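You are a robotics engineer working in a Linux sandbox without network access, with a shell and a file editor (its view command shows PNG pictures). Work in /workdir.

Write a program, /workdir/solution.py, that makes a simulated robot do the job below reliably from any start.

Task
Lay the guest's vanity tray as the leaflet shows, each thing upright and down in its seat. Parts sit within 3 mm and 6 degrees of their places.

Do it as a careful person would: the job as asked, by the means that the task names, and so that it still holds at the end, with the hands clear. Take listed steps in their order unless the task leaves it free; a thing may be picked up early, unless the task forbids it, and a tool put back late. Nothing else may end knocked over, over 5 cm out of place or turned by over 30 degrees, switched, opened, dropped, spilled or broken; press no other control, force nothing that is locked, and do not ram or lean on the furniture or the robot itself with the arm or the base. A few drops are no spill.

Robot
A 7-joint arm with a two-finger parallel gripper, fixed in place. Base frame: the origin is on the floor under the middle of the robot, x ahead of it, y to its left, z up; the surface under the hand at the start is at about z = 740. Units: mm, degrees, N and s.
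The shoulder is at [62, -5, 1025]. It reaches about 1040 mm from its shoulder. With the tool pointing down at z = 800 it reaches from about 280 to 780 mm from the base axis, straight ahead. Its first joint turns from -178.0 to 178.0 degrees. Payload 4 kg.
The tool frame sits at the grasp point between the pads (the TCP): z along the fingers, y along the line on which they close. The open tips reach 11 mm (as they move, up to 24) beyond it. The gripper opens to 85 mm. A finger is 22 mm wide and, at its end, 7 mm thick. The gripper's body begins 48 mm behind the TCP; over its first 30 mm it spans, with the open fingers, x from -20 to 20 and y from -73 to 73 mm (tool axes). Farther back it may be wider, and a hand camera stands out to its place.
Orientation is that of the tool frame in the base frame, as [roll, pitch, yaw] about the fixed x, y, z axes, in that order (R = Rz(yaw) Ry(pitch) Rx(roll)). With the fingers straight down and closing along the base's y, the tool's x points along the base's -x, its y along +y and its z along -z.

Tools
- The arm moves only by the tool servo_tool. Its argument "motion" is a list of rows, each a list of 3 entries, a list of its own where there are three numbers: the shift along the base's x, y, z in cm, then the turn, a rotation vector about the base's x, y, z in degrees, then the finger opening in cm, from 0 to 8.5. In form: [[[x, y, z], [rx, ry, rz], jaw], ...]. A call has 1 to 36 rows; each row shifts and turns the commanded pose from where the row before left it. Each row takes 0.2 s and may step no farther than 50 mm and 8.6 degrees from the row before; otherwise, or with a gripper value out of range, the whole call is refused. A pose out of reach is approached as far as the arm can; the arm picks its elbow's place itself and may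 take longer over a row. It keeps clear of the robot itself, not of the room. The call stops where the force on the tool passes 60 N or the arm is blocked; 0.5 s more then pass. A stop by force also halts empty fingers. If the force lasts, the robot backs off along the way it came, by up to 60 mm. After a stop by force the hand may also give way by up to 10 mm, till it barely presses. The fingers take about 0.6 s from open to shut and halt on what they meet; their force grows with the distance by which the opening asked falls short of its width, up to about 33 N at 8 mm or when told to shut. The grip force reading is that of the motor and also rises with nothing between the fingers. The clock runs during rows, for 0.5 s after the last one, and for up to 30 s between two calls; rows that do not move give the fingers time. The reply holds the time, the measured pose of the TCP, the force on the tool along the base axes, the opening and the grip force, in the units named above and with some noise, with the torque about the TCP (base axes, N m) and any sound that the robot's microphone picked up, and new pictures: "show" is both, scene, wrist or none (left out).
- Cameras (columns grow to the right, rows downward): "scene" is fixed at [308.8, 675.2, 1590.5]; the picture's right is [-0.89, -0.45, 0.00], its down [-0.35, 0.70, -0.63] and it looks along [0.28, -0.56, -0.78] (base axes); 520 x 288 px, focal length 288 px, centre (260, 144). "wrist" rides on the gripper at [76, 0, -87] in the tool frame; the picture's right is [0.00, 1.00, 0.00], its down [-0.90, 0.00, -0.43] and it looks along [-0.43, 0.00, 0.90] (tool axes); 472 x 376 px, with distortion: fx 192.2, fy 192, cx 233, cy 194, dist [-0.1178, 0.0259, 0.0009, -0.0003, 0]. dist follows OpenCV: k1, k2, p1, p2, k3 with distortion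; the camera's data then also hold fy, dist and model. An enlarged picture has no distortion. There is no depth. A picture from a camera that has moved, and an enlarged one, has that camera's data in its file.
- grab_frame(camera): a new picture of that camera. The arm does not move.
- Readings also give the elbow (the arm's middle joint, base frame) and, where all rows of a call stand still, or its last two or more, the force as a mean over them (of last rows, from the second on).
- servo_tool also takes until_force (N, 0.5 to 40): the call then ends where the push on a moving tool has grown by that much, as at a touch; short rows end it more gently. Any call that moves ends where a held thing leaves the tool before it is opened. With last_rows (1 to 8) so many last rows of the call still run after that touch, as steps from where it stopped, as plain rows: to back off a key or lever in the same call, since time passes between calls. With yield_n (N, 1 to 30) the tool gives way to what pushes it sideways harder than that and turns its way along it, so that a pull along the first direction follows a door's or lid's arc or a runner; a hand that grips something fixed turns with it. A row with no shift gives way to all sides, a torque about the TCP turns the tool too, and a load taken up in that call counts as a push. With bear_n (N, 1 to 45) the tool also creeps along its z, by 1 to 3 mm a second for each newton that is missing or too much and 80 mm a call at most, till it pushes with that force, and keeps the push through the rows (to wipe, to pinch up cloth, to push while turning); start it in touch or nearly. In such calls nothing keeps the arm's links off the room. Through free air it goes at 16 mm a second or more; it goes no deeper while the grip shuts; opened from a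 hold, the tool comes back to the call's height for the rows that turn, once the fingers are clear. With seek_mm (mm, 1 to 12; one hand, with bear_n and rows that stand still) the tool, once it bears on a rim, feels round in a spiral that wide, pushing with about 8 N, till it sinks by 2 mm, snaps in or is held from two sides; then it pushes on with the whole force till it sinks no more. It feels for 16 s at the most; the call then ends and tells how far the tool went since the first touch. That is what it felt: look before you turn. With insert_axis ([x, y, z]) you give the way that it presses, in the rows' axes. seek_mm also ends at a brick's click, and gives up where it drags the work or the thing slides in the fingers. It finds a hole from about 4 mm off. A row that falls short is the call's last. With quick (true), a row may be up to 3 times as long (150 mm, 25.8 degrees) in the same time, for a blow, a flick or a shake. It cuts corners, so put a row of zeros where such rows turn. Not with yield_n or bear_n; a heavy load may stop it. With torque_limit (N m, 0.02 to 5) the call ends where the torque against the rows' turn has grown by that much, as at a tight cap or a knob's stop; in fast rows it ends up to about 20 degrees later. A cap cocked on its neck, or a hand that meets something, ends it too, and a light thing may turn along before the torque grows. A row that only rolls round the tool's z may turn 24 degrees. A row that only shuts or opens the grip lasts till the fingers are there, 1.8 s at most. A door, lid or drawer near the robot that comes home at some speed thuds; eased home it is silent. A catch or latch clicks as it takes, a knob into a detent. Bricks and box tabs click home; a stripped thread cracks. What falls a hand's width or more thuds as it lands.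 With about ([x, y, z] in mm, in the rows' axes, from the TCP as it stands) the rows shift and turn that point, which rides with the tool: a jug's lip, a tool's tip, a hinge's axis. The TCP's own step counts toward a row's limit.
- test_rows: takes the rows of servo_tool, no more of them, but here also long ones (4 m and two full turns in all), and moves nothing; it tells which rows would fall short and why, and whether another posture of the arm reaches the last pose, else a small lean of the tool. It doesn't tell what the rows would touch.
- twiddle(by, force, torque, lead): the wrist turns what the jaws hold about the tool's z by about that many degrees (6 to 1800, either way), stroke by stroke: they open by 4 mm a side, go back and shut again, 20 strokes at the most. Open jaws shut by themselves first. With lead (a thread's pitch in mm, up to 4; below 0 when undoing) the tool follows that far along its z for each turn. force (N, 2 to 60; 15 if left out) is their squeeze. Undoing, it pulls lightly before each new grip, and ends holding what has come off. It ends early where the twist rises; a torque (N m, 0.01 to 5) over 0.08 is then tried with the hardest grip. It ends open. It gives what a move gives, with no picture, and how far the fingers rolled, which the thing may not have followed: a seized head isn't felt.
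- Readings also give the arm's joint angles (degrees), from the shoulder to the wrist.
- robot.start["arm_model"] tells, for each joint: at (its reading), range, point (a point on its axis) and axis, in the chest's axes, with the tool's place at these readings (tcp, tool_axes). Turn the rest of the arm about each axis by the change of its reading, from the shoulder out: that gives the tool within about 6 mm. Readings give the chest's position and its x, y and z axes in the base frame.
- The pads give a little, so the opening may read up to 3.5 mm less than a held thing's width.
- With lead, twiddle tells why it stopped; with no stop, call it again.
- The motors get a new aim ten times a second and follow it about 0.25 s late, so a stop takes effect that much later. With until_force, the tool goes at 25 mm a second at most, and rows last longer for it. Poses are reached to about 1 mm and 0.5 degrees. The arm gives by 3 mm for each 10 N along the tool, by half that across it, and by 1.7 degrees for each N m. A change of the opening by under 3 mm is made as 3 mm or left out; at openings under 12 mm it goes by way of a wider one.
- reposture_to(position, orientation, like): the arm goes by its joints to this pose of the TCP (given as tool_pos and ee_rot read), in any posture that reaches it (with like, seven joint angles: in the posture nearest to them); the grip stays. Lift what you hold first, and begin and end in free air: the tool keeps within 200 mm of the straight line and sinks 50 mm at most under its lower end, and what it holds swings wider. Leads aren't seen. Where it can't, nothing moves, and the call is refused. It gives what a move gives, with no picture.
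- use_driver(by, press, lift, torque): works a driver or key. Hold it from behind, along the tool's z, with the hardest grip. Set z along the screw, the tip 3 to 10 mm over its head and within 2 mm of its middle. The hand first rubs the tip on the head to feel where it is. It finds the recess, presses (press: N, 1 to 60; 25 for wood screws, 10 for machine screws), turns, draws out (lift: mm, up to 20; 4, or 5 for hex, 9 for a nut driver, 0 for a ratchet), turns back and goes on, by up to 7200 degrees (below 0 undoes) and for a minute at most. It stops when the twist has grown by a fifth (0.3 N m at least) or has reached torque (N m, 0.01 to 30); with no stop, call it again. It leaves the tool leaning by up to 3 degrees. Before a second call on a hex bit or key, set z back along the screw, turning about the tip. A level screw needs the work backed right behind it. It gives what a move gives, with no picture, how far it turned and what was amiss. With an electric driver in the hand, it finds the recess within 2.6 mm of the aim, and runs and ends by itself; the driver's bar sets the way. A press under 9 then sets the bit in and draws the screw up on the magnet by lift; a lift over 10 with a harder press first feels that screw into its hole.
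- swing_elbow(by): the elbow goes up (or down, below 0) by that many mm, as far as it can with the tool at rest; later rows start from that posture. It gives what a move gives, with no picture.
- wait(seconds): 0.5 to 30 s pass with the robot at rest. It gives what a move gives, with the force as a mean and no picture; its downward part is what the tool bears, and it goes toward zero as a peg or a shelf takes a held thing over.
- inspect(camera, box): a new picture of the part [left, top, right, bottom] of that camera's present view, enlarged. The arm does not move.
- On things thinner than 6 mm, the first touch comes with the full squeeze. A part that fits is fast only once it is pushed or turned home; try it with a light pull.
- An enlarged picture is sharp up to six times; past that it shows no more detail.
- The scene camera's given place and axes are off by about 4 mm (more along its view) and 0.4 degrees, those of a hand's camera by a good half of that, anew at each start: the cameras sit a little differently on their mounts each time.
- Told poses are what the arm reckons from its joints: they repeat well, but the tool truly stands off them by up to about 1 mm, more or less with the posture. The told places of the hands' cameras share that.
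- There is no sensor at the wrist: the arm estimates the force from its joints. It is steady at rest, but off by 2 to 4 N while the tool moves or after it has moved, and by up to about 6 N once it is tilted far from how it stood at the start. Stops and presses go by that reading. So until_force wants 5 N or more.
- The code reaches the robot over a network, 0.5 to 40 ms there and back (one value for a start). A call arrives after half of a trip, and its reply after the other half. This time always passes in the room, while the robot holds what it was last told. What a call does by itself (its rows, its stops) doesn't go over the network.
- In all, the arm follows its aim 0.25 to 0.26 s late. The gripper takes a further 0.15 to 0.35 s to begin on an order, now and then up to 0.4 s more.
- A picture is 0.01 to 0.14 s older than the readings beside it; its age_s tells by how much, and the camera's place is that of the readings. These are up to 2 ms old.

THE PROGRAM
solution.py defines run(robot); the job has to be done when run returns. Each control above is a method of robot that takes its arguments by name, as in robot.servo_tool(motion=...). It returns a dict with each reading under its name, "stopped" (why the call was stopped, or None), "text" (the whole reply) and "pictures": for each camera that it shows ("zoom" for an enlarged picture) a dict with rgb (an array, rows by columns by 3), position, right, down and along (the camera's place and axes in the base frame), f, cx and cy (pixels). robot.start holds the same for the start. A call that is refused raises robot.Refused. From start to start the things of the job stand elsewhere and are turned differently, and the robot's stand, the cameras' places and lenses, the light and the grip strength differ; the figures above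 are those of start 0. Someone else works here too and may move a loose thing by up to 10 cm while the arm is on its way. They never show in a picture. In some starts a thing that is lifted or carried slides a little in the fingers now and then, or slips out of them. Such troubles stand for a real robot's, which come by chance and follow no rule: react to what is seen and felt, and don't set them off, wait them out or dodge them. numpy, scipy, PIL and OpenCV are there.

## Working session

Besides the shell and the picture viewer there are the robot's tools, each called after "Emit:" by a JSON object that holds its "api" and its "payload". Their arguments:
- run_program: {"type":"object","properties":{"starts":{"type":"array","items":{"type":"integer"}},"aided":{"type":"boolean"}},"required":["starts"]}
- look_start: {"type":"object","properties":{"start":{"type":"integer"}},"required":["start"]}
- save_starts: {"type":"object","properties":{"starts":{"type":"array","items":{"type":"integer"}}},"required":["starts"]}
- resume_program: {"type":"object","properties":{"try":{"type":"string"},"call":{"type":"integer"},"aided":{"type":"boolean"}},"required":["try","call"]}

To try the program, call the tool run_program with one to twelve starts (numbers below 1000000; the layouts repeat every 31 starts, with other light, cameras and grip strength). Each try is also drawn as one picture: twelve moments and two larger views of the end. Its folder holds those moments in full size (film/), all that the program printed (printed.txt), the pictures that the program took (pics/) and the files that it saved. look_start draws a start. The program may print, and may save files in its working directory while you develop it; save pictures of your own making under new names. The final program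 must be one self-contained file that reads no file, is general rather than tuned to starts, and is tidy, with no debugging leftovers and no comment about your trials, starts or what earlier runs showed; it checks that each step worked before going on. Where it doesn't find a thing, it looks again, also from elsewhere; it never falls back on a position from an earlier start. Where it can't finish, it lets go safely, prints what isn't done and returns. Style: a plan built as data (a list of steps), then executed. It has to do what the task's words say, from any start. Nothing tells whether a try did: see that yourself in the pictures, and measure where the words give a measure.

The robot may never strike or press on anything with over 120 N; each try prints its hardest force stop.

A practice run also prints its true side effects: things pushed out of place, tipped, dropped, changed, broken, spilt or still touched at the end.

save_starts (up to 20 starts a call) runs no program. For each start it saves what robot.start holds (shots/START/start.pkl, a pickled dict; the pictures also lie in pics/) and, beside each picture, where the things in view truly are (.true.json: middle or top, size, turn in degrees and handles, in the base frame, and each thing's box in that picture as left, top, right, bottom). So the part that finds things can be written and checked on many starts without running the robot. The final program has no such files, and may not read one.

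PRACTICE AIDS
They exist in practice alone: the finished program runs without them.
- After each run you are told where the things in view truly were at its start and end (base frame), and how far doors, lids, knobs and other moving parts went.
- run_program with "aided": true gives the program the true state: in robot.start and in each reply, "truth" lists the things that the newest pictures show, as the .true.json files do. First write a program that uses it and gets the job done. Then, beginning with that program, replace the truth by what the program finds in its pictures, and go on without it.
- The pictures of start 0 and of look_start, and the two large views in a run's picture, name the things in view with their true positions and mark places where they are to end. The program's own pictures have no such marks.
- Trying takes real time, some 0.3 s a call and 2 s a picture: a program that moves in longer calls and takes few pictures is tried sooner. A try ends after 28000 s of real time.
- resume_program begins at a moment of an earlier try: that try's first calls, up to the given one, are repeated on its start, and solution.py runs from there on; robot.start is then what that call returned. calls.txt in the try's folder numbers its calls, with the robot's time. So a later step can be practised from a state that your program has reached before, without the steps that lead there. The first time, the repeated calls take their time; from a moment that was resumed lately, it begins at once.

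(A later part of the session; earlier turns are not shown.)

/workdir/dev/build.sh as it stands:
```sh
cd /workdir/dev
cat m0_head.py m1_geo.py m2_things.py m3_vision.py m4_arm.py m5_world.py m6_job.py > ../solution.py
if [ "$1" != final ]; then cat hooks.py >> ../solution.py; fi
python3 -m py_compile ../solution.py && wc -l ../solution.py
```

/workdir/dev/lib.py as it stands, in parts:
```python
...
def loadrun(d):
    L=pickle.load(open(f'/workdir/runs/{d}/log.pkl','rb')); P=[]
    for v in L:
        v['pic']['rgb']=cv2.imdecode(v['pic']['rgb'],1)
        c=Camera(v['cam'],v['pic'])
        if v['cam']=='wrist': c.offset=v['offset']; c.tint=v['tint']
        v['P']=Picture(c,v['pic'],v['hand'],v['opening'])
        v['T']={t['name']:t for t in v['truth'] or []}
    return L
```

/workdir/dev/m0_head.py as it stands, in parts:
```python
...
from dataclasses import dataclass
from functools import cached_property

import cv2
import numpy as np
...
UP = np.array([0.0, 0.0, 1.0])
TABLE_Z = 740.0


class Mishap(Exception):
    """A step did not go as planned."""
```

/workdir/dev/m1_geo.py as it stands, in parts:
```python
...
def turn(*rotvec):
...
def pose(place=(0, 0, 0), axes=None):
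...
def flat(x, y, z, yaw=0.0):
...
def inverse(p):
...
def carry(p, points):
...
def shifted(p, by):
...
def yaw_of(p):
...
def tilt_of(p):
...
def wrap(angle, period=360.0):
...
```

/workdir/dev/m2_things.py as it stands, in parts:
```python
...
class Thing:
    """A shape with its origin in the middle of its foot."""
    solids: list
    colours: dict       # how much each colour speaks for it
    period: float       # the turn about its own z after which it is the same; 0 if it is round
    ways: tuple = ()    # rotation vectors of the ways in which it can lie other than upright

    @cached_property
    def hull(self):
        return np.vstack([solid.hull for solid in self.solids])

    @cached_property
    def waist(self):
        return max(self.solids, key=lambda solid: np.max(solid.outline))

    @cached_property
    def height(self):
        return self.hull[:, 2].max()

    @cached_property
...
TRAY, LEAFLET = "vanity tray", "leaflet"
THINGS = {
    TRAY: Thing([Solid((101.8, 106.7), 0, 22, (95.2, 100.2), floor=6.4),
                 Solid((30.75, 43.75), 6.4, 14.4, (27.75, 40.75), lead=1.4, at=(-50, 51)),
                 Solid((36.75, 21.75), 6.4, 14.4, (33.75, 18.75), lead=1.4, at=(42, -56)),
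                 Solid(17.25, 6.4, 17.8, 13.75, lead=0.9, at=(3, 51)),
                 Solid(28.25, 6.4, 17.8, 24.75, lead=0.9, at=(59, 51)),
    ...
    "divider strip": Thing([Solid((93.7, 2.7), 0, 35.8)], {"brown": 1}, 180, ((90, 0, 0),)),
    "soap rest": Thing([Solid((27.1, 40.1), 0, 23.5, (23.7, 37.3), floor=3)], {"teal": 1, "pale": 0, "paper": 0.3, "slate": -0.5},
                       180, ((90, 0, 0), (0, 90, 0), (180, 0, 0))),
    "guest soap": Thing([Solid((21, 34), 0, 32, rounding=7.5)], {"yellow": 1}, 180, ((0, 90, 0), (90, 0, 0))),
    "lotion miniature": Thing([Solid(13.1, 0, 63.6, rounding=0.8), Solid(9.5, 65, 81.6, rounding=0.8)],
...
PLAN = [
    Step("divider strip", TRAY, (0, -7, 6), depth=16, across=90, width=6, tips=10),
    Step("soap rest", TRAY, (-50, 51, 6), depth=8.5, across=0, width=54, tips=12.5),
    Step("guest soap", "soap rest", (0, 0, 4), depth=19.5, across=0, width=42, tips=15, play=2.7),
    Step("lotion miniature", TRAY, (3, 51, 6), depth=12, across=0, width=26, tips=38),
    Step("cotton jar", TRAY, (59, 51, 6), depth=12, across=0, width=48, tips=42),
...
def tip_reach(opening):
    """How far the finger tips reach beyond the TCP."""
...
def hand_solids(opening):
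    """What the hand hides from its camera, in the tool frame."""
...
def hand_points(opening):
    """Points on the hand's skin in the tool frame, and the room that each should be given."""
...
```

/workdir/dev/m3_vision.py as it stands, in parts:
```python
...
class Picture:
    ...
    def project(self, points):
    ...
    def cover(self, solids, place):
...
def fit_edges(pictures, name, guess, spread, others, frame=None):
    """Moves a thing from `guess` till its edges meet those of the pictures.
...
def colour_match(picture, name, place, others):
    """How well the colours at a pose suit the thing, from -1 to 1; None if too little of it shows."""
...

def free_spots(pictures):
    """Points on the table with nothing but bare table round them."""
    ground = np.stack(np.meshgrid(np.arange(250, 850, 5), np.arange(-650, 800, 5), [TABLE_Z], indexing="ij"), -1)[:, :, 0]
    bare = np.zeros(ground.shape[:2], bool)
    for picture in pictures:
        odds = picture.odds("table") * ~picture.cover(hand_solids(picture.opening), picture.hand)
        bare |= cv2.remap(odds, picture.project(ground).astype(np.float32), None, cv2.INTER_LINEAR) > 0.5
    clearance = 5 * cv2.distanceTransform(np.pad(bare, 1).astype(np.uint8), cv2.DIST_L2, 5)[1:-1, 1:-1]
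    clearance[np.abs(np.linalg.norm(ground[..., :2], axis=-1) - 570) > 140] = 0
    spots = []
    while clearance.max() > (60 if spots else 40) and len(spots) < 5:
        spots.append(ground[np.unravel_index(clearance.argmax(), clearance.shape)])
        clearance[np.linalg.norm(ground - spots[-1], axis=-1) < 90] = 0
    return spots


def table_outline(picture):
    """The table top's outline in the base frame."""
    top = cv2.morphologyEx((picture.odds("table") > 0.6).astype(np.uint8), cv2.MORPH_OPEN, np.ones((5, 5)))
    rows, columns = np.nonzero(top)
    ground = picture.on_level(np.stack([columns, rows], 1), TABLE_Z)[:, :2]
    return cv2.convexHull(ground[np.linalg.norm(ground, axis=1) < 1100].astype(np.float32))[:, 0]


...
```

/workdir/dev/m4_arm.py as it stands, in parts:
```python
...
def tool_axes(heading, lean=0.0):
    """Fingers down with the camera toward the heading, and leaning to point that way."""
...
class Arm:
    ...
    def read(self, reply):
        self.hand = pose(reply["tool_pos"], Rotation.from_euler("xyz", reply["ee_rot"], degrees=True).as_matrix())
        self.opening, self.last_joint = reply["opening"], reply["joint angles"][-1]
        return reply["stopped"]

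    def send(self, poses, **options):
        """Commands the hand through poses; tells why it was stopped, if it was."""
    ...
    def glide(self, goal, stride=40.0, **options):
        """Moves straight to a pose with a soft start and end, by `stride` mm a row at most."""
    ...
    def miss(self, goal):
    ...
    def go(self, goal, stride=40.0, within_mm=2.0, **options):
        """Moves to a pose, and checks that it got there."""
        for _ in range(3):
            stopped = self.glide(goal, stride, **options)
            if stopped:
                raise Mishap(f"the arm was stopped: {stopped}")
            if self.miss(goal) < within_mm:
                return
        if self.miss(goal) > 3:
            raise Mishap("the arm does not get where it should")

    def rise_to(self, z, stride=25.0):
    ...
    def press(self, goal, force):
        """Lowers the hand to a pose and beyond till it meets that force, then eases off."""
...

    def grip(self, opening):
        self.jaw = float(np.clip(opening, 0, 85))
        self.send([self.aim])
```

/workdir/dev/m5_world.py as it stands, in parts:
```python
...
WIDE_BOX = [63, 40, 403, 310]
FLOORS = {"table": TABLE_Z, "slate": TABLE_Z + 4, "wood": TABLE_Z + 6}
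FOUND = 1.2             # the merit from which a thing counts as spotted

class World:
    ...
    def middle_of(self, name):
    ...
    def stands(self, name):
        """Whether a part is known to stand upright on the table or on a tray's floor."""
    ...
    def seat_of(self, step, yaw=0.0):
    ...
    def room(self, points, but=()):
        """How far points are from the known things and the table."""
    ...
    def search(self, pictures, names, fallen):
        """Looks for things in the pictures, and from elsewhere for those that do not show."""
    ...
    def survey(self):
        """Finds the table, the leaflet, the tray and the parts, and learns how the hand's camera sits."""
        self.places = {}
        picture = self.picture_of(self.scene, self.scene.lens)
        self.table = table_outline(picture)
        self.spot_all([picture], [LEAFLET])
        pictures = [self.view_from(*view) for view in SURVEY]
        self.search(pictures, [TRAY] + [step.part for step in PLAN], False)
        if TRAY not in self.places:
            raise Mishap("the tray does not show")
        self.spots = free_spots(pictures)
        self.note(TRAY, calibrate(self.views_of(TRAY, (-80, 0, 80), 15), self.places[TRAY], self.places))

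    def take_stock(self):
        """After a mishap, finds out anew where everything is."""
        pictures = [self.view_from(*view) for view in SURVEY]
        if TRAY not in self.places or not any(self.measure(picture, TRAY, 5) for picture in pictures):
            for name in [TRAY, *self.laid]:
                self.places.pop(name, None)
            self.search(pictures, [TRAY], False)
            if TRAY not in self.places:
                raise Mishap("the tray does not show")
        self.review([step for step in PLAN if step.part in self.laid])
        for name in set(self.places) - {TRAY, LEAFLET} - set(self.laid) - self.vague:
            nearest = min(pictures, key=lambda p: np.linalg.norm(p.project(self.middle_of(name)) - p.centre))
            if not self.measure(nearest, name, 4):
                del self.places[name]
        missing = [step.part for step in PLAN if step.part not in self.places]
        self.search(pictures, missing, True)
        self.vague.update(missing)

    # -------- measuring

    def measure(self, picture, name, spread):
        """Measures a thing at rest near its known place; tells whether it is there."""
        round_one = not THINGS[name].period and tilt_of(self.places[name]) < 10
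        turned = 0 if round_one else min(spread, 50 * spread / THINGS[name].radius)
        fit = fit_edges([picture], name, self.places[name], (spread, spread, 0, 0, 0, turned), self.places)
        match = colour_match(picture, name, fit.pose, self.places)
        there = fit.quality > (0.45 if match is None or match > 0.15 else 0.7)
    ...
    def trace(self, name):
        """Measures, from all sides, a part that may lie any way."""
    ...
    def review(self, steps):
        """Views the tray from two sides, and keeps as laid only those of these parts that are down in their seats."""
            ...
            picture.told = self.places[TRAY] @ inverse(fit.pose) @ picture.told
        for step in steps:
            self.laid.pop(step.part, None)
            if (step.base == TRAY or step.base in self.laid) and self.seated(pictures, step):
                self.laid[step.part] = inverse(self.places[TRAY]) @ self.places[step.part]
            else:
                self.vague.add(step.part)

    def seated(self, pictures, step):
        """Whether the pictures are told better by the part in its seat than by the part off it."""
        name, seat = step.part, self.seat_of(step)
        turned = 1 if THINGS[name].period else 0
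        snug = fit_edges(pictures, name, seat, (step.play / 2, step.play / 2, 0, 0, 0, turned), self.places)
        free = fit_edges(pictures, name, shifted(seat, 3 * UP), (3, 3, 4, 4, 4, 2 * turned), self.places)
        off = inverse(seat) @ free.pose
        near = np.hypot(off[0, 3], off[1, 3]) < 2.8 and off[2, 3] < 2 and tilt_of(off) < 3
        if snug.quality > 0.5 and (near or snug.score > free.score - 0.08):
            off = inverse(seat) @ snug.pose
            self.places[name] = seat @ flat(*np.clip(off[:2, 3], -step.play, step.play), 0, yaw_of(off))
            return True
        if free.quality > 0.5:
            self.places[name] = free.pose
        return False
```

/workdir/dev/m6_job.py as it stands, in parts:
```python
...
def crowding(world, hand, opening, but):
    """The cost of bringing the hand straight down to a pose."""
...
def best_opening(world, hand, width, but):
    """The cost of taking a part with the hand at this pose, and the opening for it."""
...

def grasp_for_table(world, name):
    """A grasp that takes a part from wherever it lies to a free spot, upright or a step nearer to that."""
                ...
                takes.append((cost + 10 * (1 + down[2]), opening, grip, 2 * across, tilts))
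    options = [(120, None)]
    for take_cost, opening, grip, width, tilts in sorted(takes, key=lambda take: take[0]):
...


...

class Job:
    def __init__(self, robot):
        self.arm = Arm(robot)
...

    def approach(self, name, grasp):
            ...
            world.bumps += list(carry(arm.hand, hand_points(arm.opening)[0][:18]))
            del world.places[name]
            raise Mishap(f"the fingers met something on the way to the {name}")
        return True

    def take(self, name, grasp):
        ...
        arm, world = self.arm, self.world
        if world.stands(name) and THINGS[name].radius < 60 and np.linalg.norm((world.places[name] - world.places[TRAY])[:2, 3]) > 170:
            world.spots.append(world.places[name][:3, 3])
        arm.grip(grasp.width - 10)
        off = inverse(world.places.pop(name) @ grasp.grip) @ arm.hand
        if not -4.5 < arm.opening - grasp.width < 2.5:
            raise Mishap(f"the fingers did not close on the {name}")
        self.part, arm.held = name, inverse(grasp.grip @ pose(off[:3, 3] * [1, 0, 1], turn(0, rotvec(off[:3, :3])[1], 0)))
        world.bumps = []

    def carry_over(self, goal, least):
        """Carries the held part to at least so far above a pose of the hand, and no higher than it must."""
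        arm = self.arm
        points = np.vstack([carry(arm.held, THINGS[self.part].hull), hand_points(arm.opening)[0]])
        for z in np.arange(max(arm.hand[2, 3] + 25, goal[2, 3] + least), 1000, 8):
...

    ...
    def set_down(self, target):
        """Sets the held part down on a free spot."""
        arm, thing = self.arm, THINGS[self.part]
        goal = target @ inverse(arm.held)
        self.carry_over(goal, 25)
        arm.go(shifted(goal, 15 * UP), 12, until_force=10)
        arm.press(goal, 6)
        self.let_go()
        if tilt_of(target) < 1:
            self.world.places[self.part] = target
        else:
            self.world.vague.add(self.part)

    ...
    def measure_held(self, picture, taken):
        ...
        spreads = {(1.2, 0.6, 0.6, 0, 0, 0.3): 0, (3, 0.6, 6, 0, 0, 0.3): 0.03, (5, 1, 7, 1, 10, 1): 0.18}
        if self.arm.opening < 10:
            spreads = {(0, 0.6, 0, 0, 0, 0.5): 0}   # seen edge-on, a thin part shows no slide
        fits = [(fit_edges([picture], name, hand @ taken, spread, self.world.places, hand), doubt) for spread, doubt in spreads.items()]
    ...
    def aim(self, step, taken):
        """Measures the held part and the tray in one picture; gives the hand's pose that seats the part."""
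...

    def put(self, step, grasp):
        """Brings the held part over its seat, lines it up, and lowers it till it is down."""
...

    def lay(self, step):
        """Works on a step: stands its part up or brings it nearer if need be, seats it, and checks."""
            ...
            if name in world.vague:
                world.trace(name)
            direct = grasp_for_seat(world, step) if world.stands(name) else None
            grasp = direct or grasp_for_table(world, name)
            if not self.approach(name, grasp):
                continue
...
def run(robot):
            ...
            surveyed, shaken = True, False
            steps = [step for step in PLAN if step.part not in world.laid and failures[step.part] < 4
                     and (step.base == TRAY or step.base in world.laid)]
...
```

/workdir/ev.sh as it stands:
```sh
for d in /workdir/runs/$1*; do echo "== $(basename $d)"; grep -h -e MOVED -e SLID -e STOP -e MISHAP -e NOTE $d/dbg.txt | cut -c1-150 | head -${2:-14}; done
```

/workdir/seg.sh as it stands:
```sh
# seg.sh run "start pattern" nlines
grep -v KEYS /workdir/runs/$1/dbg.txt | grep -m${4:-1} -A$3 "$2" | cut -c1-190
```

```bash
cd /workdir/dev; cat > t_soap.py <<'E'
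from lib import *
import sys,os,re
np.set_printoptions(suppress=True,precision=1,linewidth=220,sign=' ',floatmode='fixed')
for pre in sys.argv[1:]:
  for d in sorted(glob.glob('/workdir/runs/'+pre+'*')):
    L=pickle.load(open(d+'/log.pkl','rb'))
    idx=[i for i,v in enumerate(L) if v['held'] is not None and v['fits'] and v['fits'][0][0]=='guest soap']
    if not idx: continue
    i=idx[0]
    while i+1 in idx: i+=1
    out=[]
    for v in (L[i],L[i+1]):
        T={t['name']:t for t in v['truth']}
        if 'guest soap' in T and 'soap rest' in T:
            out.append((turn(0,0,-T['soap rest']['yaw'])@np.subtract(T['guest soap']['centre'],T['soap rest']['centre']),T['guest soap']['yaw']-T['soap rest']['yaw']))
    t=open(d+'/dbg.txt').read(); a=t.index('put guest soap'); seg=t[a:t.index('let_go',a)+600]
    m=re.findall(r'TRUTH guest soap (\[.*?\])',seg)
    print(os.path.basename(d),'lean',round(tilt_of(L[i]['hand']@pose((0,0,0),turn(180,0,0)))),*[f'{o[0]} {wrap(o[1],180)}' for o in out],m[-3:])
E
python3 t_soap.py 009 010 011;  bash ../seg.sh 011_start1 "^put guest soap" 30 | grep -v fit | tail -14
```

```text
009_start0 lean 4 [-0.4  6.0 31.0] 0.0 [-1.2  2.9 18.0] -3.0 ['[662.0, 140.0, 812.0]', '[665.0, 140.0, 790.0]', '[668.0, 140.0, 789.0]']
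009_start2 lean 5 [  0.0   0.0  27.0] 0.0 [-0.1  1.0  8.0] 0.0 ['[602.0, 196.0, 766.0]', '[601.0, 196.0, 785.0]', '[601.0, 196.0, 766.0]']
009_start3 lean 20 [  0.0   0.0  32.0] 1.0 [ 1.0 -0.1  8.0] 0.0 ['[686.0, 176.0, 805.0]', '[685.0, 176.0, 790.0]', '[685.0, 177.0, 768.0]']
009_start4 lean 2 [  0.0   0.0  32.0] 0.0 [ 0.0  0.0  8.0] 0.0 ['[660.0, 67.0, 812.0]', '[660.0, 66.0, 790.0]', '[661.0, 66.0, 767.0]']
009_start5 lean 4 [ 0.7 -1.2 32.0] 1.0 [ 1.0 -0.3  8.0] 1.0 ['[643.0, 165.0, 804.0]', '[642.0, 164.0, 790.0]', '[643.0, 165.0, 767.0]']
009_start6 lean 1 [-0.3 -1.0 32.0] 0.0 [ 0.0  0.0  8.0] 0.0 ['[626.0, 135.0, 805.0]', '[626.0, 136.0, 790.0]', '[627.0, 136.0, 766.0]']
009_start7 lean 18 [  1.0   0.0  32.0] 1.0 [ 1.1 -2.0  8.0] 0.0 ['[638.0, 239.0, 785.0]', '[639.0, 238.0, 790.0]', '[638.0, 236.0, 768.0]']
009_start8 lean 1 [  0.0   0.0  32.0] 0.0 [-0.1  1.0  8.0] -1.0 ['[617.0, 208.0, 820.0]', '[618.0, 209.0, 790.0]', '[619.0, 209.0, 767.0]']
010_start1 lean 25 [  0.0   0.0  32.0] 0.0 [ 1.0 -2.0  8.0] 1.0 ['[630.0, 511.0, 813.0]', '[659.0, 265.0, 812.0]', '[661.0, 264.0, 790.0]']
010_start10 lean 10 [  0.9   3.0  32.0] -1.0 [-0.1  3.0  8.0] 0.0 ['[663.0, 177.0, 812.0]', '[666.0, 177.0, 790.0]', '[667.0, 177.0, 766.0]']
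010_start11 lean 10 [-0.2  3.0 31.0] 0.0 [-1.1  0.9  8.0] 0.0 ['[721.0, 59.0, 790.0]', '[724.0, 59.0, 789.0]', '[722.0, 60.0, 767.0]']
010_start12 lean 1 [-0.7 10.0 32.0] 0.0 [-1.7  9.1 19.0] -1.0 ['[605.0, 188.0, 786.0]', '[604.0, 188.0, 790.0]', '[606.0, 188.0, 783.0]']
010_start13 lean 14 [  0.0   0.0  32.0] 0.0 [ 1.0  1.0  8.0] -2.0 ['[767.0, 176.0, 821.0]', '[768.0, 176.0, 790.0]', '[768.0, 176.0, 767.0]']
010_start14 lean 1 [-1.0 -0.1 32.0] 0.0 [-0.9 -1.1  8.0] 0.0 ['[641.0, 167.0, 813.0]', '[641.0, 167.0, 790.0]', '[642.0, 167.0, 768.0]']
011_start1 lean 20 [-0.0 -1.0 31.0] 0.0 [ 2.0 -1.0  8.0] 2.0 ['[659.0, 266.0, 789.0]', '[660.0, 266.0, 771.0]', '[659.0, 264.0, 766.0]']
011_start11 lean 10 [  0.0   0.0  33.0] 0.0 [-0.1  1.0  8.0] 0.0 ['[717.0, 60.0, 791.0]', '[718.0, 60.0, 772.0]', '[718.0, 60.0, 766.0]']
011_start12 lean 0 [  0.0   0.0  32.0] 0.0 [ 0.0  1.0  8.0] 1.0 ['[587.0, 187.0, 790.0]', '[588.0, 187.0, 772.0]', '[588.0, 187.0, 766.0]']
011_start13 lean 10 [  0.0   1.0  33.0] 0.0 [ 0.0  0.0  8.0] 0.0 ['[768.0, 176.0, 791.0]', '[768.0, 176.0, 771.0]', '[767.0, 176.0, 766.0]']
011_start14 lean 0 [-0.1  1.0 32.0] 0.0 [ 0.1 -1.0  8.0] -1.0 ['[643.0, 167.0, 790.0]', '[642.0, 166.0, 771.0]', '[641.0, 167.0, 766.0]']
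011_start15 lean 30 [  0.3   1.0  33.0] 0.0 [ 1.0 -0.3  8.0] 0.0 ['[731.0, 158.0, 791.0]', '[729.0, 158.0, 771.0]', '[730.0, 157.0, 766.0]']
      TRUTH guest soap [659.0, 266.0, 789.0] yaw -90.0 tilt 0 [773.0, 805.0] was [660.0, 266.0, 816.0]
  #67 pic 24
  #68 t=117 10 until=8 [654.4, 265.6, 795.1] [-179.9, -20.1, 0.6] F [0.5, -0.9, 1.7] op 41.9  
      TRUTH guest soap [660.0, 266.0, 771.0] yaw -90.0 tilt 0 [755.0, 787.0] was [659.0, 266.0, 789.0]
let_go
  #69 t=118 1 [654.6, 265.3, 795.6] [179.7, -20.0, 1.1] F [0.2, -0.8, 2.9] op 52.1  
      TRUTH guest soap [659.0, 264.0, 766.0] yaw -88.0 tilt 0 [750.0, 782.0] was [660.0, 266.0, 771.0]
  #70 t=119 4 [654.1, 265.5, 825.8] [179.7, -20.0, 1.1] F [0.5, 1.3, 2.4] op 52.1  
review
  #71 t=121 6 [654.6, 265.8, 905.8] [179.8, -20.0, 1.1] F [1.0, 0.3, 1.7] op 85.1  
  #72 t=124 13 [629.1, 181.5, 905.2] [-180.0, 0.2, -58.7] F [0.9, 0.9, -0.8] op 85.1  
  #73 pic 25
  #74 t=129 24 [600.3, 252.4, 905.1] [179.9, 0.1, 101.3] F [0.3, 0.1, 1.1] op 85.1  
  #75 pic 26
```

```bash
cd /workdir/dev; python3 - <<'E'
def sub(s,a,b):
    assert s.count(a)==1,(s.count(a),a); return s.replace(a,b)
s=open('m4_arm.py').read()
s=sub(s,'''        self.opening, self.last_joint = reply["opening"], reply["joint angles"][-1]
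''','''        self.opening, self.last_joint = reply["opening"], reply["joint angles"][-1]
        self.force = np.linalg.norm(reply["force"])
''')
s=sub(s,'''            stopped = self.glide(goal, stride, **options)
            if stopped:
                raise Mishap(f"the arm was stopped: {stopped}")
''','''            if self.glide(goal, stride, **options) or self.force > 14:
                raise Mishap("the arm met something on its way")
''')
s=sub(s,'''    def grip(self, opening):''','''    def feel_in(self, force):
        """Feels round for the seat on whose rim the held part bears, and pushes the part in."""
        self.send([self.aim] * 4, bear_n=force, seek_mm=2.5, insert_axis=[0, 0, -1])

    def grip(self, opening):''')
open('m4_arm.py','w').write(s)

s=open('m3_vision.py').read()
a=s.index('def free_spots'); b=s.index('def table_outline')
s=s[:a]+'''def free_spots(pictures):
    """Points on the table or on a parts tray with nothing but bare floor round them."""
    spots = []
    for colour in ("table", "slate"):
        ground = np.stack(np.meshgrid(np.arange(250, 850, 5), np.arange(-650, 800, 5), [FLOORS[colour]], indexing="ij"), -1)[:, :, 0]
        bare = np.zeros(ground.shape[:2], bool)
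        for picture in pictures:
            edges = cv2.dilate(np.linalg.norm(np.dstack(picture.slopes), axis=2), np.ones((5, 5))) > 7
            odds = picture.odds(colour) * ~edges * ~picture.cover(hand_solids(picture.opening), picture.hand)
            bare |= cv2.remap(odds, picture.project(ground).astype(np.float32), None, cv2.INTER_LINEAR) > 0.5
        clearance = 5 * cv2.distanceTransform(np.pad(bare, 1).astype(np.uint8), cv2.DIST_L2, 5)[1:-1, 1:-1]
        clearance[np.abs(np.linalg.norm(ground[..., :2], axis=-1) - 570) > 140] = 0
        while clearance.max() > (55 if len(spots) > 1 else 40):
            spots.append(ground[np.unravel_index(clearance.argmax(), clearance.shape)])
            clearance[np.linalg.norm(ground - spots[-1], axis=-1) < 100] = 0
    return spots


'''+s[b:]
open('m3_vision.py','w').write(s)
s=open('m0_head.py').read()
s=sub(s,'TABLE_Z = 740.0\n','TABLE_Z = 740.0\nFLOORS = {"table": TABLE_Z, "slate": TABLE_Z + 4, "wood": TABLE_Z + 6}    # what a part may stand on, by its colour\n')
open('m0_head.py','w').write(s)

s=open('m5_world.py').read()
s=sub(s,'FLOORS = {"table": TABLE_Z, "slate": TABLE_Z + 4, "wood": TABLE_Z + 6}\n','')
a=s.index('        self.review([step for step in PLAN if step.part in self.laid])'); b=s.index('    # -------- measuring')
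s=s[:a]+'''        self.spots = free_spots(pictures)
        for name in set(self.places) - {TRAY, LEAFLET} - set(self.laid) - self.vague:
            nearest = min(pictures, key=lambda p: np.linalg.norm(p.project(self.middle_of(name)) - p.centre))
            if not self.measure(nearest, name, 4):
                del self.places[name]
        self.review([step for step in PLAN if step.part in self.laid or step.part not in self.places])
        missing = [step.part for step in PLAN if step.part not in self.places]
        self.search(pictures, missing, True)
        self.vague.update(missing)

'''+s[b:]
a=s.index('        for step in steps:\n            self.laid.pop'); 
s=s[:a]+'''        for step in steps:
            covered = any(other.base == step.part and other.part in self.laid for other in PLAN)
            if not covered and not self.seated(pictures, step):
                self.laid.pop(step.part, None)
                self.vague.add(step.part)

    def seated(self, pictures, step):
        """Notes a part as laid if the pictures show it in its seat, and not rather above it."""
        name, thing = step.part, THINGS[step.part]
        if step.base != TRAY and step.base not in self.laid:
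            return False
        seat, turned = self.seat_of(step), 1 if thing.period else 0
        snug = fit_edges(pictures, name, seat, (step.play / 2, step.play / 2, 0, 0, 0, turned), self.places)
        free = fit_edges(pictures, name, shifted(seat, 3 * UP), (3, 3, 4, 4, 4, 2 * turned), self.places)
        matches = [colour_match(picture, name, snug.pose, self.places) for picture in pictures]
        if max((match for match in matches if match is not None), default=1) < 0 or max(snug.quality, free.quality) < 0.5:
            self.places.pop(name, None)
            return False
        raised = carry(free.pose - seat, thing.middle)[2] > 2.5 and free.score > snug.score + 0.1
        self.places[name] = free.pose if raised or snug.quality < 0.5 else snug.pose
        return self.accept(step)

    def accept(self, step):
        """Notes a part as laid if its measured pose is that of its seat."""
        if step.base != TRAY and step.base not in self.laid:
            return False
        seat, thing = self.seat_of(step), THINGS[step.part]
        off = inverse(seat) @ self.places[step.part]
        x, y, z = carry(off, thing.middle) - thing.middle
        if np.hypot(x, y) > 2.6 or z > 2.2 or tilt_of(off) > 5 or (thing.period and abs(wrap(yaw_of(off), thing.period)) > 5):
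            return False
        self.places[step.part] = seat @ flat(*np.clip([x, y], -step.play, step.play), 0, yaw_of(off))
        self.laid[step.part] = inverse(self.places[TRAY]) @ self.places[step.part]
        self.vague.discard(step.part)
        return True


'''
open('m5_world.py','w').write(s)

s=open('m6_job.py').read()
a=s.index('def grasp_for_table'); b=s.index('    options = [(120, None)]')
s=s[:a]+'''def grips_round(thing, headings):
    """Grips on a part from all sides: for each side, the width, the cost of each tilt at release, and the grips by depth."""
    for solid, heading, lean in product(thing.solids[-2:], headings, range(-180, 180, 15)):
        centre, axes = (solid.z0 + solid.z1) / 2 * UP, tool_axes(heading, lean)
        along, across = np.broadcast_to(solid.outline, 2)[::1 if heading % 180 == 0 else -1]
        tipping = np.degrees(np.arctan2(along, centre[2]))
        tilts = {0: 0, 90: 45, -90: 45, **{tilt: 10 + abs(tilt) / 2 for tilt in (-45, -30, -15, 15, 30, 45) if abs(tilt) < 0.65 * tipping}}
        if across < 41:
            yield 2 * across, tilts, {back: pose(centre - (tip_reach(2 * across) - back) * axes[:, 2], axes) for back in (14, 9, 5, 2, -5)}


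def grasp_for_table(world, name):
    """A grasp that takes a part from wherever it lies to a free spot, upright or a step nearer to that."""
    thing, place = THINGS[name], world.places[name]
    takes = []
    for width, tilts, grips in grips_round(thing, range(0, 360, 90 if thing.period or tilt_of(place) > 10 else 30)):
        for back, grip in grips.items():
            _, slope, steepness = (place @ grip)[2, :3]
            if steepness < -0.45 and abs(slope) < 0.65:
                cost, opening = best_opening(world, place @ grip, width, [])
                cost += crowding(world, place @ grip, width, [name]) + (14 - back) + 10 * (1 + steepness) + 150 / width
                takes.append((cost, opening, grip, width, tilts))
'''+s[b:]
s=sub(s,'options = [(120, None)]','options = [(160, None)]')
s=sub(s,'''        if world.stands(name) and THINGS[name].radius < 60 and np.linalg.norm((world.places[name] - world.places[TRAY])[:2, 3]) > 170:
            world.spots.append(world.places[name][:3, 3])
        arm.grip(grasp.width - 10)
        off = inverse(world.places.pop(name) @ grasp.grip) @ arm.hand
        if not -4.5 < arm.opening - grasp.width < 2.5:
            raise Mishap(f"the fingers did not close on the {name}")
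''','''        arm.grip(grasp.width - 10)
        if not -4.5 < arm.opening - grasp.width < 2.5:
            world.vague.add(name)
            raise Mishap(f"the fingers did not close on the {name}")
        off = inverse(world.places.pop(name) @ grasp.grip) @ arm.hand
''')
s=sub(s,'''            del world.places[name]
            raise Mishap(f"the fingers met''','''            world.vague.add(name)
            raise Mishap(f"the fingers met''')
s=sub(s,'''        self.carry_over(goal, 25)
        arm.go(shifted(goal, 15 * UP), 12, until_force=10)
        arm.press(goal, 6)
''','''        try:
            self.carry_over(goal, 25)
            arm.go(shifted(goal, 15 * UP), 12, until_force=10)
        except Mishap:
            self.world.spots = [spot for spot in self.world.spots if np.linalg.norm((spot - target[:3, 3])[:2]) > 60]
            raise
        arm.press(goal, 6)
''')
s=sub(s,'arm, thing = self.arm, THINGS[self.part]\n        goal = target','arm = self.arm\n        goal = target')
a=s.index('    def put(self'); b=s.index('    def lay(self')
s=s[:a]+'''    def line_up(self, step, taken):
        """Hovers just over the seat till the held part is in line with it; gives the hand's pose that seats the part."""
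        arm, goal = self.arm, self.aim(step, taken)
        for _ in range(3):
            arm.glide(shifted(goal, (step.depth + (10 if step.width < THIN else 5)) * UP), 5, until_force=10)
            goal = self.aim(step, taken)
            if arm.miss(shifted(goal, (arm.hand - goal)[2, 3] * UP)) < 1.2:
                break
        return goal

    def put(self, step, grasp):
        """Brings the held part over its seat, lines it up, and lowers it till it is down."""
        arm, taken = self.arm, self.arm.held
        self.carry_over(grasp.target @ inverse(taken), step.depth + 14)
        for attempt in range(4):
            goal = self.line_up(step, taken)
            tips = carry(goal, hand_points(arm.opening)[0][:18])
            spare = min((rise for rise in np.arange(0, 9, 0.5) if self.world.room(tips + rise * UP).min() > 1), default=9)
            if spare:
                arm.glide(shifted(goal, spare * UP), 2.5, until_force=8)
            else:
                arm.press(goal, 8)
            if (arm.hand - goal)[2, 3] > spare + 2:
                goal = self.aim(step, taken)
            short = (arm.hand - goal)[2, 3] - spare
            if step.push > 10 and short < step.depth - 3:
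                arm.press(shifted(arm.aim, -short * UP), step.push)
            elif short > 2:
                arm.feel_in(step.push)
            if (arm.hand - goal)[2, 3] - spare < (step.depth - 3 if step.width < THIN or attempt == 3 else 2.2):
                return
            arm.rise_to(goal[2, 3] + step.depth + 8, 5)
        raise Mishap(f"the {step.part} does not go into its seat")

'''+s[b:]
s=sub(s,'if self.arm.opening < 10:','if self.arm.opening < THIN:')
s=sub(s,'''class Job:
''','''THIN = 10.0     # a part thinner than this shows the camera only its edge, and hides how it slides in the fingers


class Job:
''')
s=sub(s,'   # seen edge-on, a thin part shows no slide','')
s=sub(s,'''                world.trace(name)
''','''                world.trace(name)
                if world.accept(step):
                    return
''')
s=s.replace('failures[step.part] < 4','failures[step.part] < 6')
open('m6_job.py','w').write(s)
s=open('m0_head.py').read()
s=sub(s,'from functools import cached_property\n','from functools import cached_property\nfrom itertools import product\n')
open('m0_head.py','w').write(s)
s=open('m2_things.py').read()
s=sub(s,'''    @cached_property
    def waist(self):
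        return max(self.solids, key=lambda solid: np.max(solid.outline))

''','')
open('m2_things.py','w').write(s)
E
bash build.sh; cat > t_free.py <<'E'
from lib import *
import os
ims=[]
for d in sorted(glob.glob('/workdir/runs/009*')+glob.glob('/workdir/runs/010*')):
    L=loadrun(os.path.basename(d))[:3]
    print([tuple(int(x) for x in s) for s in free_spots([v['P'] for v in L])])
E
python3 t_free.py
```

```text
1496 ../solution.py
[(475, -440, 740), (450, 545, 740), (575, -415, 740), (445, -60, 740), (435, 155, 740), (570, -70, 740)]
[(520, -385, 740), (420, -400, 740), (705, 5, 740), (615, -350, 740)]
[(525, -395, 740), (495, -50, 740), (495, -295, 740)]
[(495, 500, 740), (520, -480, 740), (445, -410, 740), (440, 415, 740), (440, -120, 740)]
[(540, -445, 740), (455, 540, 740), (445, -45, 740), (445, -480, 740), (435, -380, 740)]
[(495, -425, 740), (465, 535, 740), (590, -390, 740), (440, -45, 740)]
[(505, -325, 740), (660, -255, 740), (590, -380, 740), (440, -245, 740)]
[(615, -340, 740), (505, -360, 740), (390, 240, 740), (405, -385, 740)]
[(635, -285, 740), (505, -295, 740), (440, 70, 740), (435, 170, 740), (435, 335, 740), (445, -215, 740)]
[(505, -365, 740), (605, -370, 740), (435, 210, 740), (435, 560, 740), (430, 10, 740)]
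[(545, -455, 740), (525, 475, 740), (500, 165, 740), (490, -20, 740)]
[(580, -370, 740), (480, -375, 740), (415, 575, 740), (390, -430, 740)]
[(595, -375, 740), (550, -285, 740), (545, 5, 740), (540, 105, 740), (535, -185, 740)]
[(595, -380, 740), (485, -380, 740), (455, 545, 740)]
[(570, -405, 740), (545, 240, 740), (540, -40, 740)]
[(510, -275, 740), (610, -280, 740), (440, 330, 740)]
```

Emit:
{"api": "run_program", "payload": {"starts": [1,12,14,15,16,17,18,19], "aided": true}}

```text
start 1: the program ran to its end; ended at 368 s after 213 calls; force stops 0; side effects: none; picture: runs/013_start1/film.png
truly, at the start (base frame, mm): vanity tray middle [609.0, 213.0, 751.0], turned -89.0 degrees; divider strip middle [555.0, 433.0, 762.0], turned 170.0 degrees; soap rest middle [512.0, 532.0, 756.0], turned -100.0 degrees; guest soap middle [630.0, 511.0, 760.0], turned -100.0 degrees; lotion miniature middle [594.0, -27.0, 785.0], turned -79.0 degrees; cotton jar middle [696.0, -102.0, 780.0], turned -79.0 degrees; jar stopper middle [607.0, -120.0, 759.0], turned -79.0 degrees; pumice stone middle [528.0, -77.0, 758.0], turned -79.0 degrees; rinsing cup middle [677.0, -10.0, 786.0], turned -79.0 degrees; soap parts tray middle [565.0, 487.0, 748.0], turned -100.0 degrees
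truly, at the end (base frame, mm): vanity tray middle [609.0, 214.0, 751.0], turned -89.0 degrees; divider strip middle [602.0, 215.0, 764.0], turned -89.0 degrees; soap rest middle [660.0, 265.0, 758.0], turned -89.0 degrees; guest soap middle [660.0, 266.0, 766.0], turned -89.0 degrees; lotion miniature middle [661.0, 211.0, 787.0], turned -63.0 degrees; cotton jar middle [660.0, 156.0, 782.0], turned -2.0 degrees; jar stopper middle [661.0, 156.0, 825.0], turned -48.0 degrees; pumice stone middle [555.0, 171.0, 760.0], turned 90.0 degrees; rinsing cup middle [553.0, 264.0, 788.0], turned -48.0 degrees; soap parts tray middle [565.0, 487.0, 748.0], turned -100.0 degrees; vanity tray leaflet middle [957.0, 241.0, 873.0], turned -84.0 degrees; jar parts tray middle [613.0, -71.0, 746.0], turned -79.0 degrees
The tray is laid.

start 12: the program ran to its end; ended at 410 s after 215 calls; force stops 0; side effects: none; picture: runs/013_start12/film.png
truly, at the start (base frame, mm): vanity tray middle [543.0, 135.0, 751.0], turned -88.0 degrees; divider strip middle [498.0, 335.0, 762.0], turned -169.0 degrees; soap rest middle [422.0, 411.0, 756.0], turned -79.0 degrees; guest soap middle [540.0, 435.0, 760.0], turned -79.0 degrees; lotion miniature middle [541.0, -86.0, 785.0], turned -86.0 degrees; cotton jar middle [633.0, -174.0, 780.0], turned -86.0 degrees; jar stopper middle [543.0, -180.0, 759.0], turned -86.0 degrees; pumice stone middle [469.0, -128.0, 758.0], turned -86.0 degrees; rinsing cup middle [626.0, -80.0, 786.0], turned -86.0 degrees; soap parts tray middle [488.0, 388.0, 748.0], turned -79.0 degrees
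truly, at the end (base frame, mm): vanity tray middle [544.0, 135.0, 751.0], turned -88.0 degrees; divider strip middle [537.0, 135.0, 764.0], turned -88.0 degrees; soap rest middle [594.0, 186.0, 758.0], turned -88.0 degrees; guest soap middle [594.0, 186.0, 766.0], turned -88.0 degrees; lotion miniature middle [595.0, 134.0, 787.0], turned -70.0 degrees; cotton jar middle [597.0, 77.0, 782.0], turned 15.0 degrees; jar stopper middle [597.0, 77.0, 826.0], turned -61.0 degrees; pumice stone middle [489.0, 91.0, 760.0], turned 92.0 degrees; rinsing cup middle [487.0, 183.0, 788.0], turned -54.0 degrees; jar parts tray middle [555.0, -132.0, 746.0], turned -86.0 degrees; soap parts tray middle [488.0, 388.0, 748.0], turned -79.0 degrees; vanity tray leaflet middle [885.0, 191.0, 873.0], turned -73.0 degrees
Trouble: the part slipped out of the fingers.
The tray is laid.

start 14: the program ran to its end; ended at 321 s after 178 calls; force stops 0; side effects: none; picture: runs/013_start14/film.png
truly, at the start (base frame, mm): vanity tray middle [587.0, 120.0, 751.0], turned -94.0 degrees; divider strip middle [551.0, 305.0, 762.0], turned 179.0 degrees; soap rest middle [493.0, 395.0, 756.0], turned -91.0 degrees; guest soap middle [613.0, 394.0, 760.0], turned -91.0 degrees; lotion miniature middle [610.0, -104.0, 785.0], turned -80.0 degrees; cotton jar middle [709.0, -183.0, 780.0], turned -80.0 degrees; jar stopper middle [621.0, -198.0, 759.0], turned -80.0 degrees; pumice stone middle [542.0, -153.0, 758.0], turned -80.0 degrees; rinsing cup middle [694.0, -90.0, 786.0], turned -80.0 degrees; soap parts tray middle [552.0, 360.0, 748.0], turned -91.0 degrees
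truly, at the end (base frame, mm): vanity tray middle [592.0, 117.0, 751.0], turned -95.0 degrees; divider strip middle [585.0, 118.0, 764.0], turned -96.0 degrees; soap rest middle [648.0, 163.0, 758.0], turned -95.0 degrees; guest soap middle [648.0, 162.0, 766.0], turned -96.0 degrees; lotion miniature middle [643.0, 109.0, 787.0], turned -71.0 degrees; cotton jar middle [636.0, 53.0, 782.0], turned -5.0 degrees; jar stopper middle [637.0, 53.0, 825.0], turned -56.0 degrees; pumice stone middle [533.0, 80.0, 760.0], turned 85.0 degrees; rinsing cup middle [541.0, 173.0, 788.0], turned -41.0 degrees; soap parts tray middle [552.0, 360.0, 748.0], turned -91.0 degrees; jar parts tray middle [627.0, -149.0, 746.0], turned -80.0 degrees; vanity tray leaflet middle [937.0, 23.0, 873.0], turned -81.0 degrees
The tray is laid.

start 15: the program ran to its end; ended at 311 s after 189 calls; force stops 0; side effects: none; picture: runs/013_start15/film.png
truly, at the start (base frame, mm): vanity tray middle [695.0, 97.0, 751.0], turned -74.0 degrees; divider strip middle [645.0, 339.0, 762.0], turned 161.0 degrees; soap rest middle [618.0, 444.0, 756.0], turned -109.0 degrees; guest soap middle [731.0, 405.0, 760.0], turned -109.0 degrees; lotion miniature middle [690.0, -137.0, 785.0], turned -81.0 degrees; cotton jar middle [789.0, -217.0, 780.0], turned -81.0 degrees; jar stopper middle [700.0, -231.0, 759.0], turned -81.0 degrees; pumice stone middle [622.0, -186.0, 758.0], turned -81.0 degrees; rinsing cup middle [774.0, -124.0, 786.0], turned -81.0 degrees
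truly, at the end (base frame, mm): vanity tray middle [696.0, 97.0, 751.0], turned -74.0 degrees; divider strip middle [689.0, 95.0, 764.0], turned 106.0 degrees; soap rest middle [731.0, 159.0, 758.0], turned -74.0 degrees; guest soap middle [731.0, 159.0, 766.0], turned -73.0 degrees; lotion miniature middle [746.0, 109.0, 787.0], turned -50.0 degrees; cotton jar middle [760.0, 55.0, 782.0], turned -81.0 degrees; jar stopper middle [760.0, 55.0, 825.0], turned -65.0 degrees; pumice stone middle [653.0, 42.0, 760.0], turned -74.0 degrees; rinsing cup middle [628.0, 130.0, 788.0], turned -50.0 degrees; soap parts tray middle [663.0, 391.0, 748.0], turned -109.0 degrees; jar parts tray middle [707.0, -182.0, 746.0], turned -81.0 degrees; vanity tray leaflet middle [1057.0, -8.0, 873.0], turned -94.0 degrees
The tray is laid.

start 16: the program ran to its end; ended at 312 s after 173 calls; force stops 0; side effects: none; picture: runs/013_start16/film.png
truly, at the start (base frame, mm): vanity tray middle [636.0, 104.0, 751.0], turned -90.0 degrees; divider strip middle [587.0, 320.0, 762.0], turned 158.0 degrees; soap rest middle [565.0, 426.0, 756.0], turned -112.0 degrees; guest soap middle [676.0, 381.0, 760.0], turned -112.0 degrees; lotion miniature middle [674.0, -170.0, 785.0], turned -94.0 degrees; cotton jar middle [752.0, -269.0, 780.0], turned -94.0 degrees; jar stopper middle [663.0, -263.0, 759.0], turned -94.0 degrees; pumice stone middle [596.0, -202.0, 758.0], turned -94.0 degrees; rinsing cup middle [759.0, -175.0, 786.0], turned -94.0 degrees; soap parts tray middle [608.0, 371.0, 748.0], turned -112.0 degrees
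truly, at the end (base frame, mm): vanity tray middle [637.0, 104.0, 751.0], turned -89.0 degrees; divider strip middle [630.0, 104.0, 764.0], turned -89.0 degrees; soap rest middle [688.0, 155.0, 758.0], turned -90.0 degrees; guest soap middle [688.0, 155.0, 766.0], turned -89.0 degrees; lotion miniature middle [689.0, 101.0, 787.0], turned -78.0 degrees; cotton jar middle [688.0, 45.0, 782.0], turned -2.0 degrees; jar stopper middle [688.0, 45.0, 825.0], turned -64.0 degrees; pumice stone middle [581.0, 60.0, 760.0], turned 90.0 degrees; rinsing cup middle [581.0, 153.0, 788.0], turned -63.0 degrees; vanity tray leaflet middle [938.0, 99.0, 873.0], turned -92.0 degrees; jar parts tray middle [681.0, -217.0, 746.0], turned -94.0 degrees; soap parts tray middle [608.0, 371.0, 748.0], turned -112.0 degrees
The tray is laid.

start 17: the program ran to its end; ended at 307 s after 171 calls; force stops 0; side effects: none; picture: runs/013_start17/film.png
truly, at the start (base frame, mm): vanity tray middle [635.0, 120.0, 751.0], turned -90.0 degrees; divider strip middle [581.0, 295.0, 762.0], turned 178.0 degrees; soap rest middle [523.0, 386.0, 756.0], turned -92.0 degrees; guest soap middle [643.0, 383.0, 760.0], turned -92.0 degrees; lotion miniature middle [638.0, -104.0, 785.0], turned -70.0 degrees; cotton jar middle [749.0, -164.0, 780.0], turned -70.0 degrees; jar stopper middle [665.0, -194.0, 759.0], turned -70.0 degrees; pumice stone middle [580.0, -164.0, 758.0], turned -70.0 degrees; rinsing cup middle [718.0, -76.0, 786.0], turned -70.0 degrees; soap parts tray middle [582.0, 350.0, 748.0], turned -92.0 degrees
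truly, at the end (base frame, mm): vanity tray middle [636.0, 120.0, 751.0], turned -90.0 degrees; divider strip middle [629.0, 120.0, 764.0], turned -90.0 degrees; soap rest middle [687.0, 170.0, 758.0], turned -90.0 degrees; guest soap middle [687.0, 170.0, 766.0], turned -90.0 degrees; lotion miniature middle [687.0, 117.0, 787.0], turned -56.0 degrees; cotton jar middle [687.0, 60.0, 782.0], turned 4.0 degrees; jar stopper middle [686.0, 60.0, 825.0], turned -56.0 degrees; pumice stone middle [580.0, 77.0, 760.0], turned 90.0 degrees; rinsing cup middle [580.0, 170.0, 788.0], turned -56.0 degrees; jar parts tray middle [663.0, -145.0, 746.0], turned -70.0 degrees; soap parts tray middle [582.0, 350.0, 748.0], turned -92.0 degrees; vanity tray leaflet middle [993.0, 52.0, 873.0], turned -105.0 degrees
The tray is laid.

start 18: the program ran to its end; ended at 419 s after 227 calls; force stops 0; side effects: none; picture: runs/013_start18/film.png
truly, at the start (base frame, mm): vanity tray middle [649.0, 85.0, 751.0], turned -81.0 degrees; divider strip middle [629.0, 317.0, 762.0], turned -166.0 degrees; soap rest middle [549.0, 389.0, 756.0], turned -76.0 degrees; guest soap middle [665.0, 419.0, 760.0], turned -76.0 degrees; lotion miniature middle [649.0, -129.0, 785.0], turned -84.0 degrees; cotton jar middle [744.0, -213.0, 780.0], turned -84.0 degrees; jar stopper middle [655.0, -223.0, 759.0], turned -84.0 degrees; pumice stone middle [579.0, -174.0, 758.0], turned -84.0 degrees; rinsing cup middle [734.0, -119.0, 786.0], turned -84.0 degrees; soap parts tray middle [615.0, 370.0, 748.0], turned -76.0 degrees
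truly, at the end (base frame, mm): vanity tray middle [654.0, 83.0, 751.0], turned -82.0 degrees; divider strip middle [647.0, 83.0, 764.0], turned 98.0 degrees; soap rest middle [697.0, 140.0, 758.0], turned -82.0 degrees; guest soap middle [698.0, 140.0, 766.0], turned -82.0 degrees; lotion miniature middle [705.0, 87.0, 787.0], turned -61.0 degrees; cotton jar middle [711.0, 31.0, 782.0], turned 14.0 degrees; jar stopper middle [712.0, 31.0, 825.0], turned -60.0 degrees; pumice stone middle [603.0, 34.0, 760.0], turned -83.0 degrees; rinsing cup middle [592.0, 125.0, 788.0], turned -129.0 degrees; jar parts tray middle [665.0, -174.0, 746.0], turned -84.0 degrees; vanity tray leaflet middle [976.0, 202.0, 873.0], turned -81.0 degrees; soap parts tray middle [615.0, 370.0, 748.0], turned -76.0 degrees
Trouble: the part slipped out of the fingers.
The tray is laid.

start 19: the program ran to its end; ended at 524 s after 299 calls; force stops 0; side effects: none; picture: runs/013_start19/film.png
truly, at the start (base frame, mm): vanity tray middle [647.0, 138.0, 751.0], turned -97.0 degrees; divider strip middle [651.0, 356.0, 762.0], turned -171.0 degrees; soap rest middle [579.0, 436.0, 756.0], turned -81.0 degrees; guest soap middle [697.0, 454.0, 760.0], turned -81.0 degrees; lotion miniature middle [644.0, -126.0, 785.0], turned -104.0 degrees; cotton jar middle [703.0, -238.0, 780.0], turned -104.0 degrees; jar stopper middle [615.0, -215.0, 759.0], turned -104.0 degrees; pumice stone middle [562.0, -143.0, 758.0], turned -104.0 degrees; rinsing cup middle [726.0, -147.0, 786.0], turned -104.0 degrees; jar parts tray middle [642.0, -174.0, 746.0], turned -104.0 degrees
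truly, at the end (base frame, mm): vanity tray middle [647.0, 136.0, 751.0], turned -97.0 degrees; divider strip middle [639.0, 137.0, 764.0], turned -97.0 degrees; soap rest middle [703.0, 179.0, 758.0], turned -97.0 degrees; guest soap middle [696.0, 450.0, 760.0], turned -79.0 degrees; lotion miniature middle [697.0, 126.0, 787.0], turned -96.0 degrees; cotton jar middle [689.0, 72.0, 782.0], turned -7.0 degrees; jar stopper middle [689.0, 73.0, 825.0], turned -82.0 degrees; pumice stone middle [586.0, 101.0, 760.0], turned 83.0 degrees; rinsing cup middle [598.0, 193.0, 788.0], turned -64.0 degrees; soap parts tray middle [643.0, 410.0, 748.0], turned -81.0 degrees; vanity tray leaflet middle [963.0, 34.0, 873.0], turned -78.0 degrees; jar parts tray middle [642.0, -174.0, 746.0], turned -104.0 degrees
Trouble: the part slipped out of the fingers.
Trouble: the guest soap cannot be made out.
Trouble: the guest soap cannot be made out.
Trouble: the fingers did not close on the guest soap.
Trouble: the guest soap is gone from its place.
Trouble: the guest soap cannot be made out.
Not laid: guest soap.
```

```bash
cd /workdir; cat > dev/t_end.py <<'E'
from lib import *
import sys,os,re
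# true end poses against the seats, from the last truth of each logged run
for d in sorted(glob.glob('/workdir/runs/'+sys.argv[1]+'*')):
    L=pickle.load(open(d+'/log.pkl','rb')); T={t['name']:t for v in L for t in v['truth'] or []}
    t=open(d+'/dbg.txt').read(); tr=flat(*T[TRAY]['centre'][:2],740,T[TRAY]['yaw']); P={TRAY:tr}; out=[]
    for s in PLAN:
        P[s.part]=P[s.base]@flat(*s.seat); e=carry(inverse(P[s.part]),T[s.part]['centre'])-THINGS[s.part].middle
        out.append('%.1f/%.0f%s'%(np.hypot(*e[:2]),e[2],'' if T[s.part]['tilt']<2 else '!%d'%T[s.part]['tilt']))
    print(os.path.basename(d),' '.join(out),'seeks',t.count('seek_'),'takes',t.count('\ntake '),t.split('\n')[-2])
E
bash ev.sh 013 10 | cut -c1-130; cd dev; python3 t_end.py 013
```

```text
== 013_start1
   NOTE seated false guest soap
   NOTE lean 0 opening 66 target [435.0, 335.0, 740.0] yaw -48.2 tilt 0.0
== 013_start12
   NOTE seated false divider strip
      SLID jar stopper [-2.1, 0.2, 4.1] tilt 6 was 0
      SLID jar stopper [-0.5, -0.2, -2.3] tilt 4 was 7
      STOP stopped in row 4: the held thing left the tool; the commanded pose is now the measured one
MISHAP put the part slipped out of the fingers
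   NOTE seated false pumice stone
      SLID pumice stone [0.6, -0.7, 3.8] tilt 0 was 0
== 013_start14
      SLID cotton jar [-2.2, -0.1, -1.0] tilt 0 was 1
      SLID jar stopper [-0.6, 0.6, -2.5] tilt 0 was 1
== 013_start15
      MOVED guest soap [672.0, 412.0, 760.0] yaw -108.0 tilt 0 [744.0, 776.0] was [731.0, 405.0, 760.0]
   NOTE approach false guest soap
      MOVED guest soap [643.0, 416.0, 760.0] yaw -108.0 tilt 0 [744.0, 776.0] was [669.0, 412.0, 760.0]
   NOTE approach false guest soap
== 013_start16
      SLID jar stopper [-0.6, 0.1, -2.3] tilt 0 was 0
== 013_start17
== 013_start18
      MOVED soap rest [568.0, 342.0, 756.0] yaw -76.0 tilt 0 [744.0, 768.0] was [549.0, 389.0, 756.0]
   NOTE approach false soap rest
      SLID jar stopper [-2.0, 0.5, 0.8] tilt 4 was 0
      STOP stopped in row 7: the held thing left the tool; the commanded pose is now the measured one
MISHAP put the part slipped out of the fingers
   NOTE seated false rinsing cup
   NOTE lean -45 opening 80 target [485.0, -45.0, 740.0] yaw -96.0 tilt 0.0
== 013_start19
      SLID divider strip [0.1, 0.8, 4.5] tilt 0 was 0
      SLID divider strip [0.1, -0.7, -2.9] tilt 1 was 0
      STOP stopped in row 6: the held thing left the tool; the commanded pose is now the measured one
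MISHAP put the part slipped out of the fingers
   NOTE seated false guest soap
MISHAP trace the guest soap cannot be made out
   NOTE seated false guest soap
MISHAP trace the guest soap cannot be made out
   NOTE seated false guest soap
   NOTE lean 0 opening 66 target [485.0, 230.0, 740.0] yaw -61.6 tilt 0.0
013_start1 1.1/0 0.9/0 1.4/0 1.3/0 1.0/0 0.1/0 1.3/-0 1.3/-0 seeks 0 takes 10 END cpu 29.6
013_start12 0.2/0 1.1/0 1.1/0 0.2/0 0.8/0 0.8/1!3 0.5/-0 0.7/-0 seeks 2 takes 9 END cpu 40.0
013_start14 0.4/0 1.1/0 0.9/0 0.7/0 1.8/0 1.0/0 0.4/-0 1.4/-0 seeks 1 takes 8 END cpu 28.1
013_start15 0.3/0 0.3/0 0.3/0 0.8/0 1.4/0 1.4/0 1.1/-0 0.5/-0 seeks 0 takes 8 END cpu 27.3
013_start16 0.1/0 0.9/0 0.9/0 1.3/0 1.4/0 1.4/0 1.3/-0 0.9/-0 seeks 0 takes 8 END cpu 25.8
013_start17 0.0/0 0.0/0 0.0/0 0.0/0 1.0/0 1.4/0 1.0/-0 0.0/-0 seeks 0 takes 8 END cpu 26.5
013_start18 1.0/0 0.7/0 0.6/0 0.1/0 1.8/0 1.0/0 1.4/-0 0.5/-0 seeks 2 takes 10 END cpu 39.5
013_start19 1.1/0 0.8/0 270.7/-6 0.8/0 1.6/0 2.3/0 0.3/-0 0.7/-0 seeks 1 takes 9 END cpu 42.1
```

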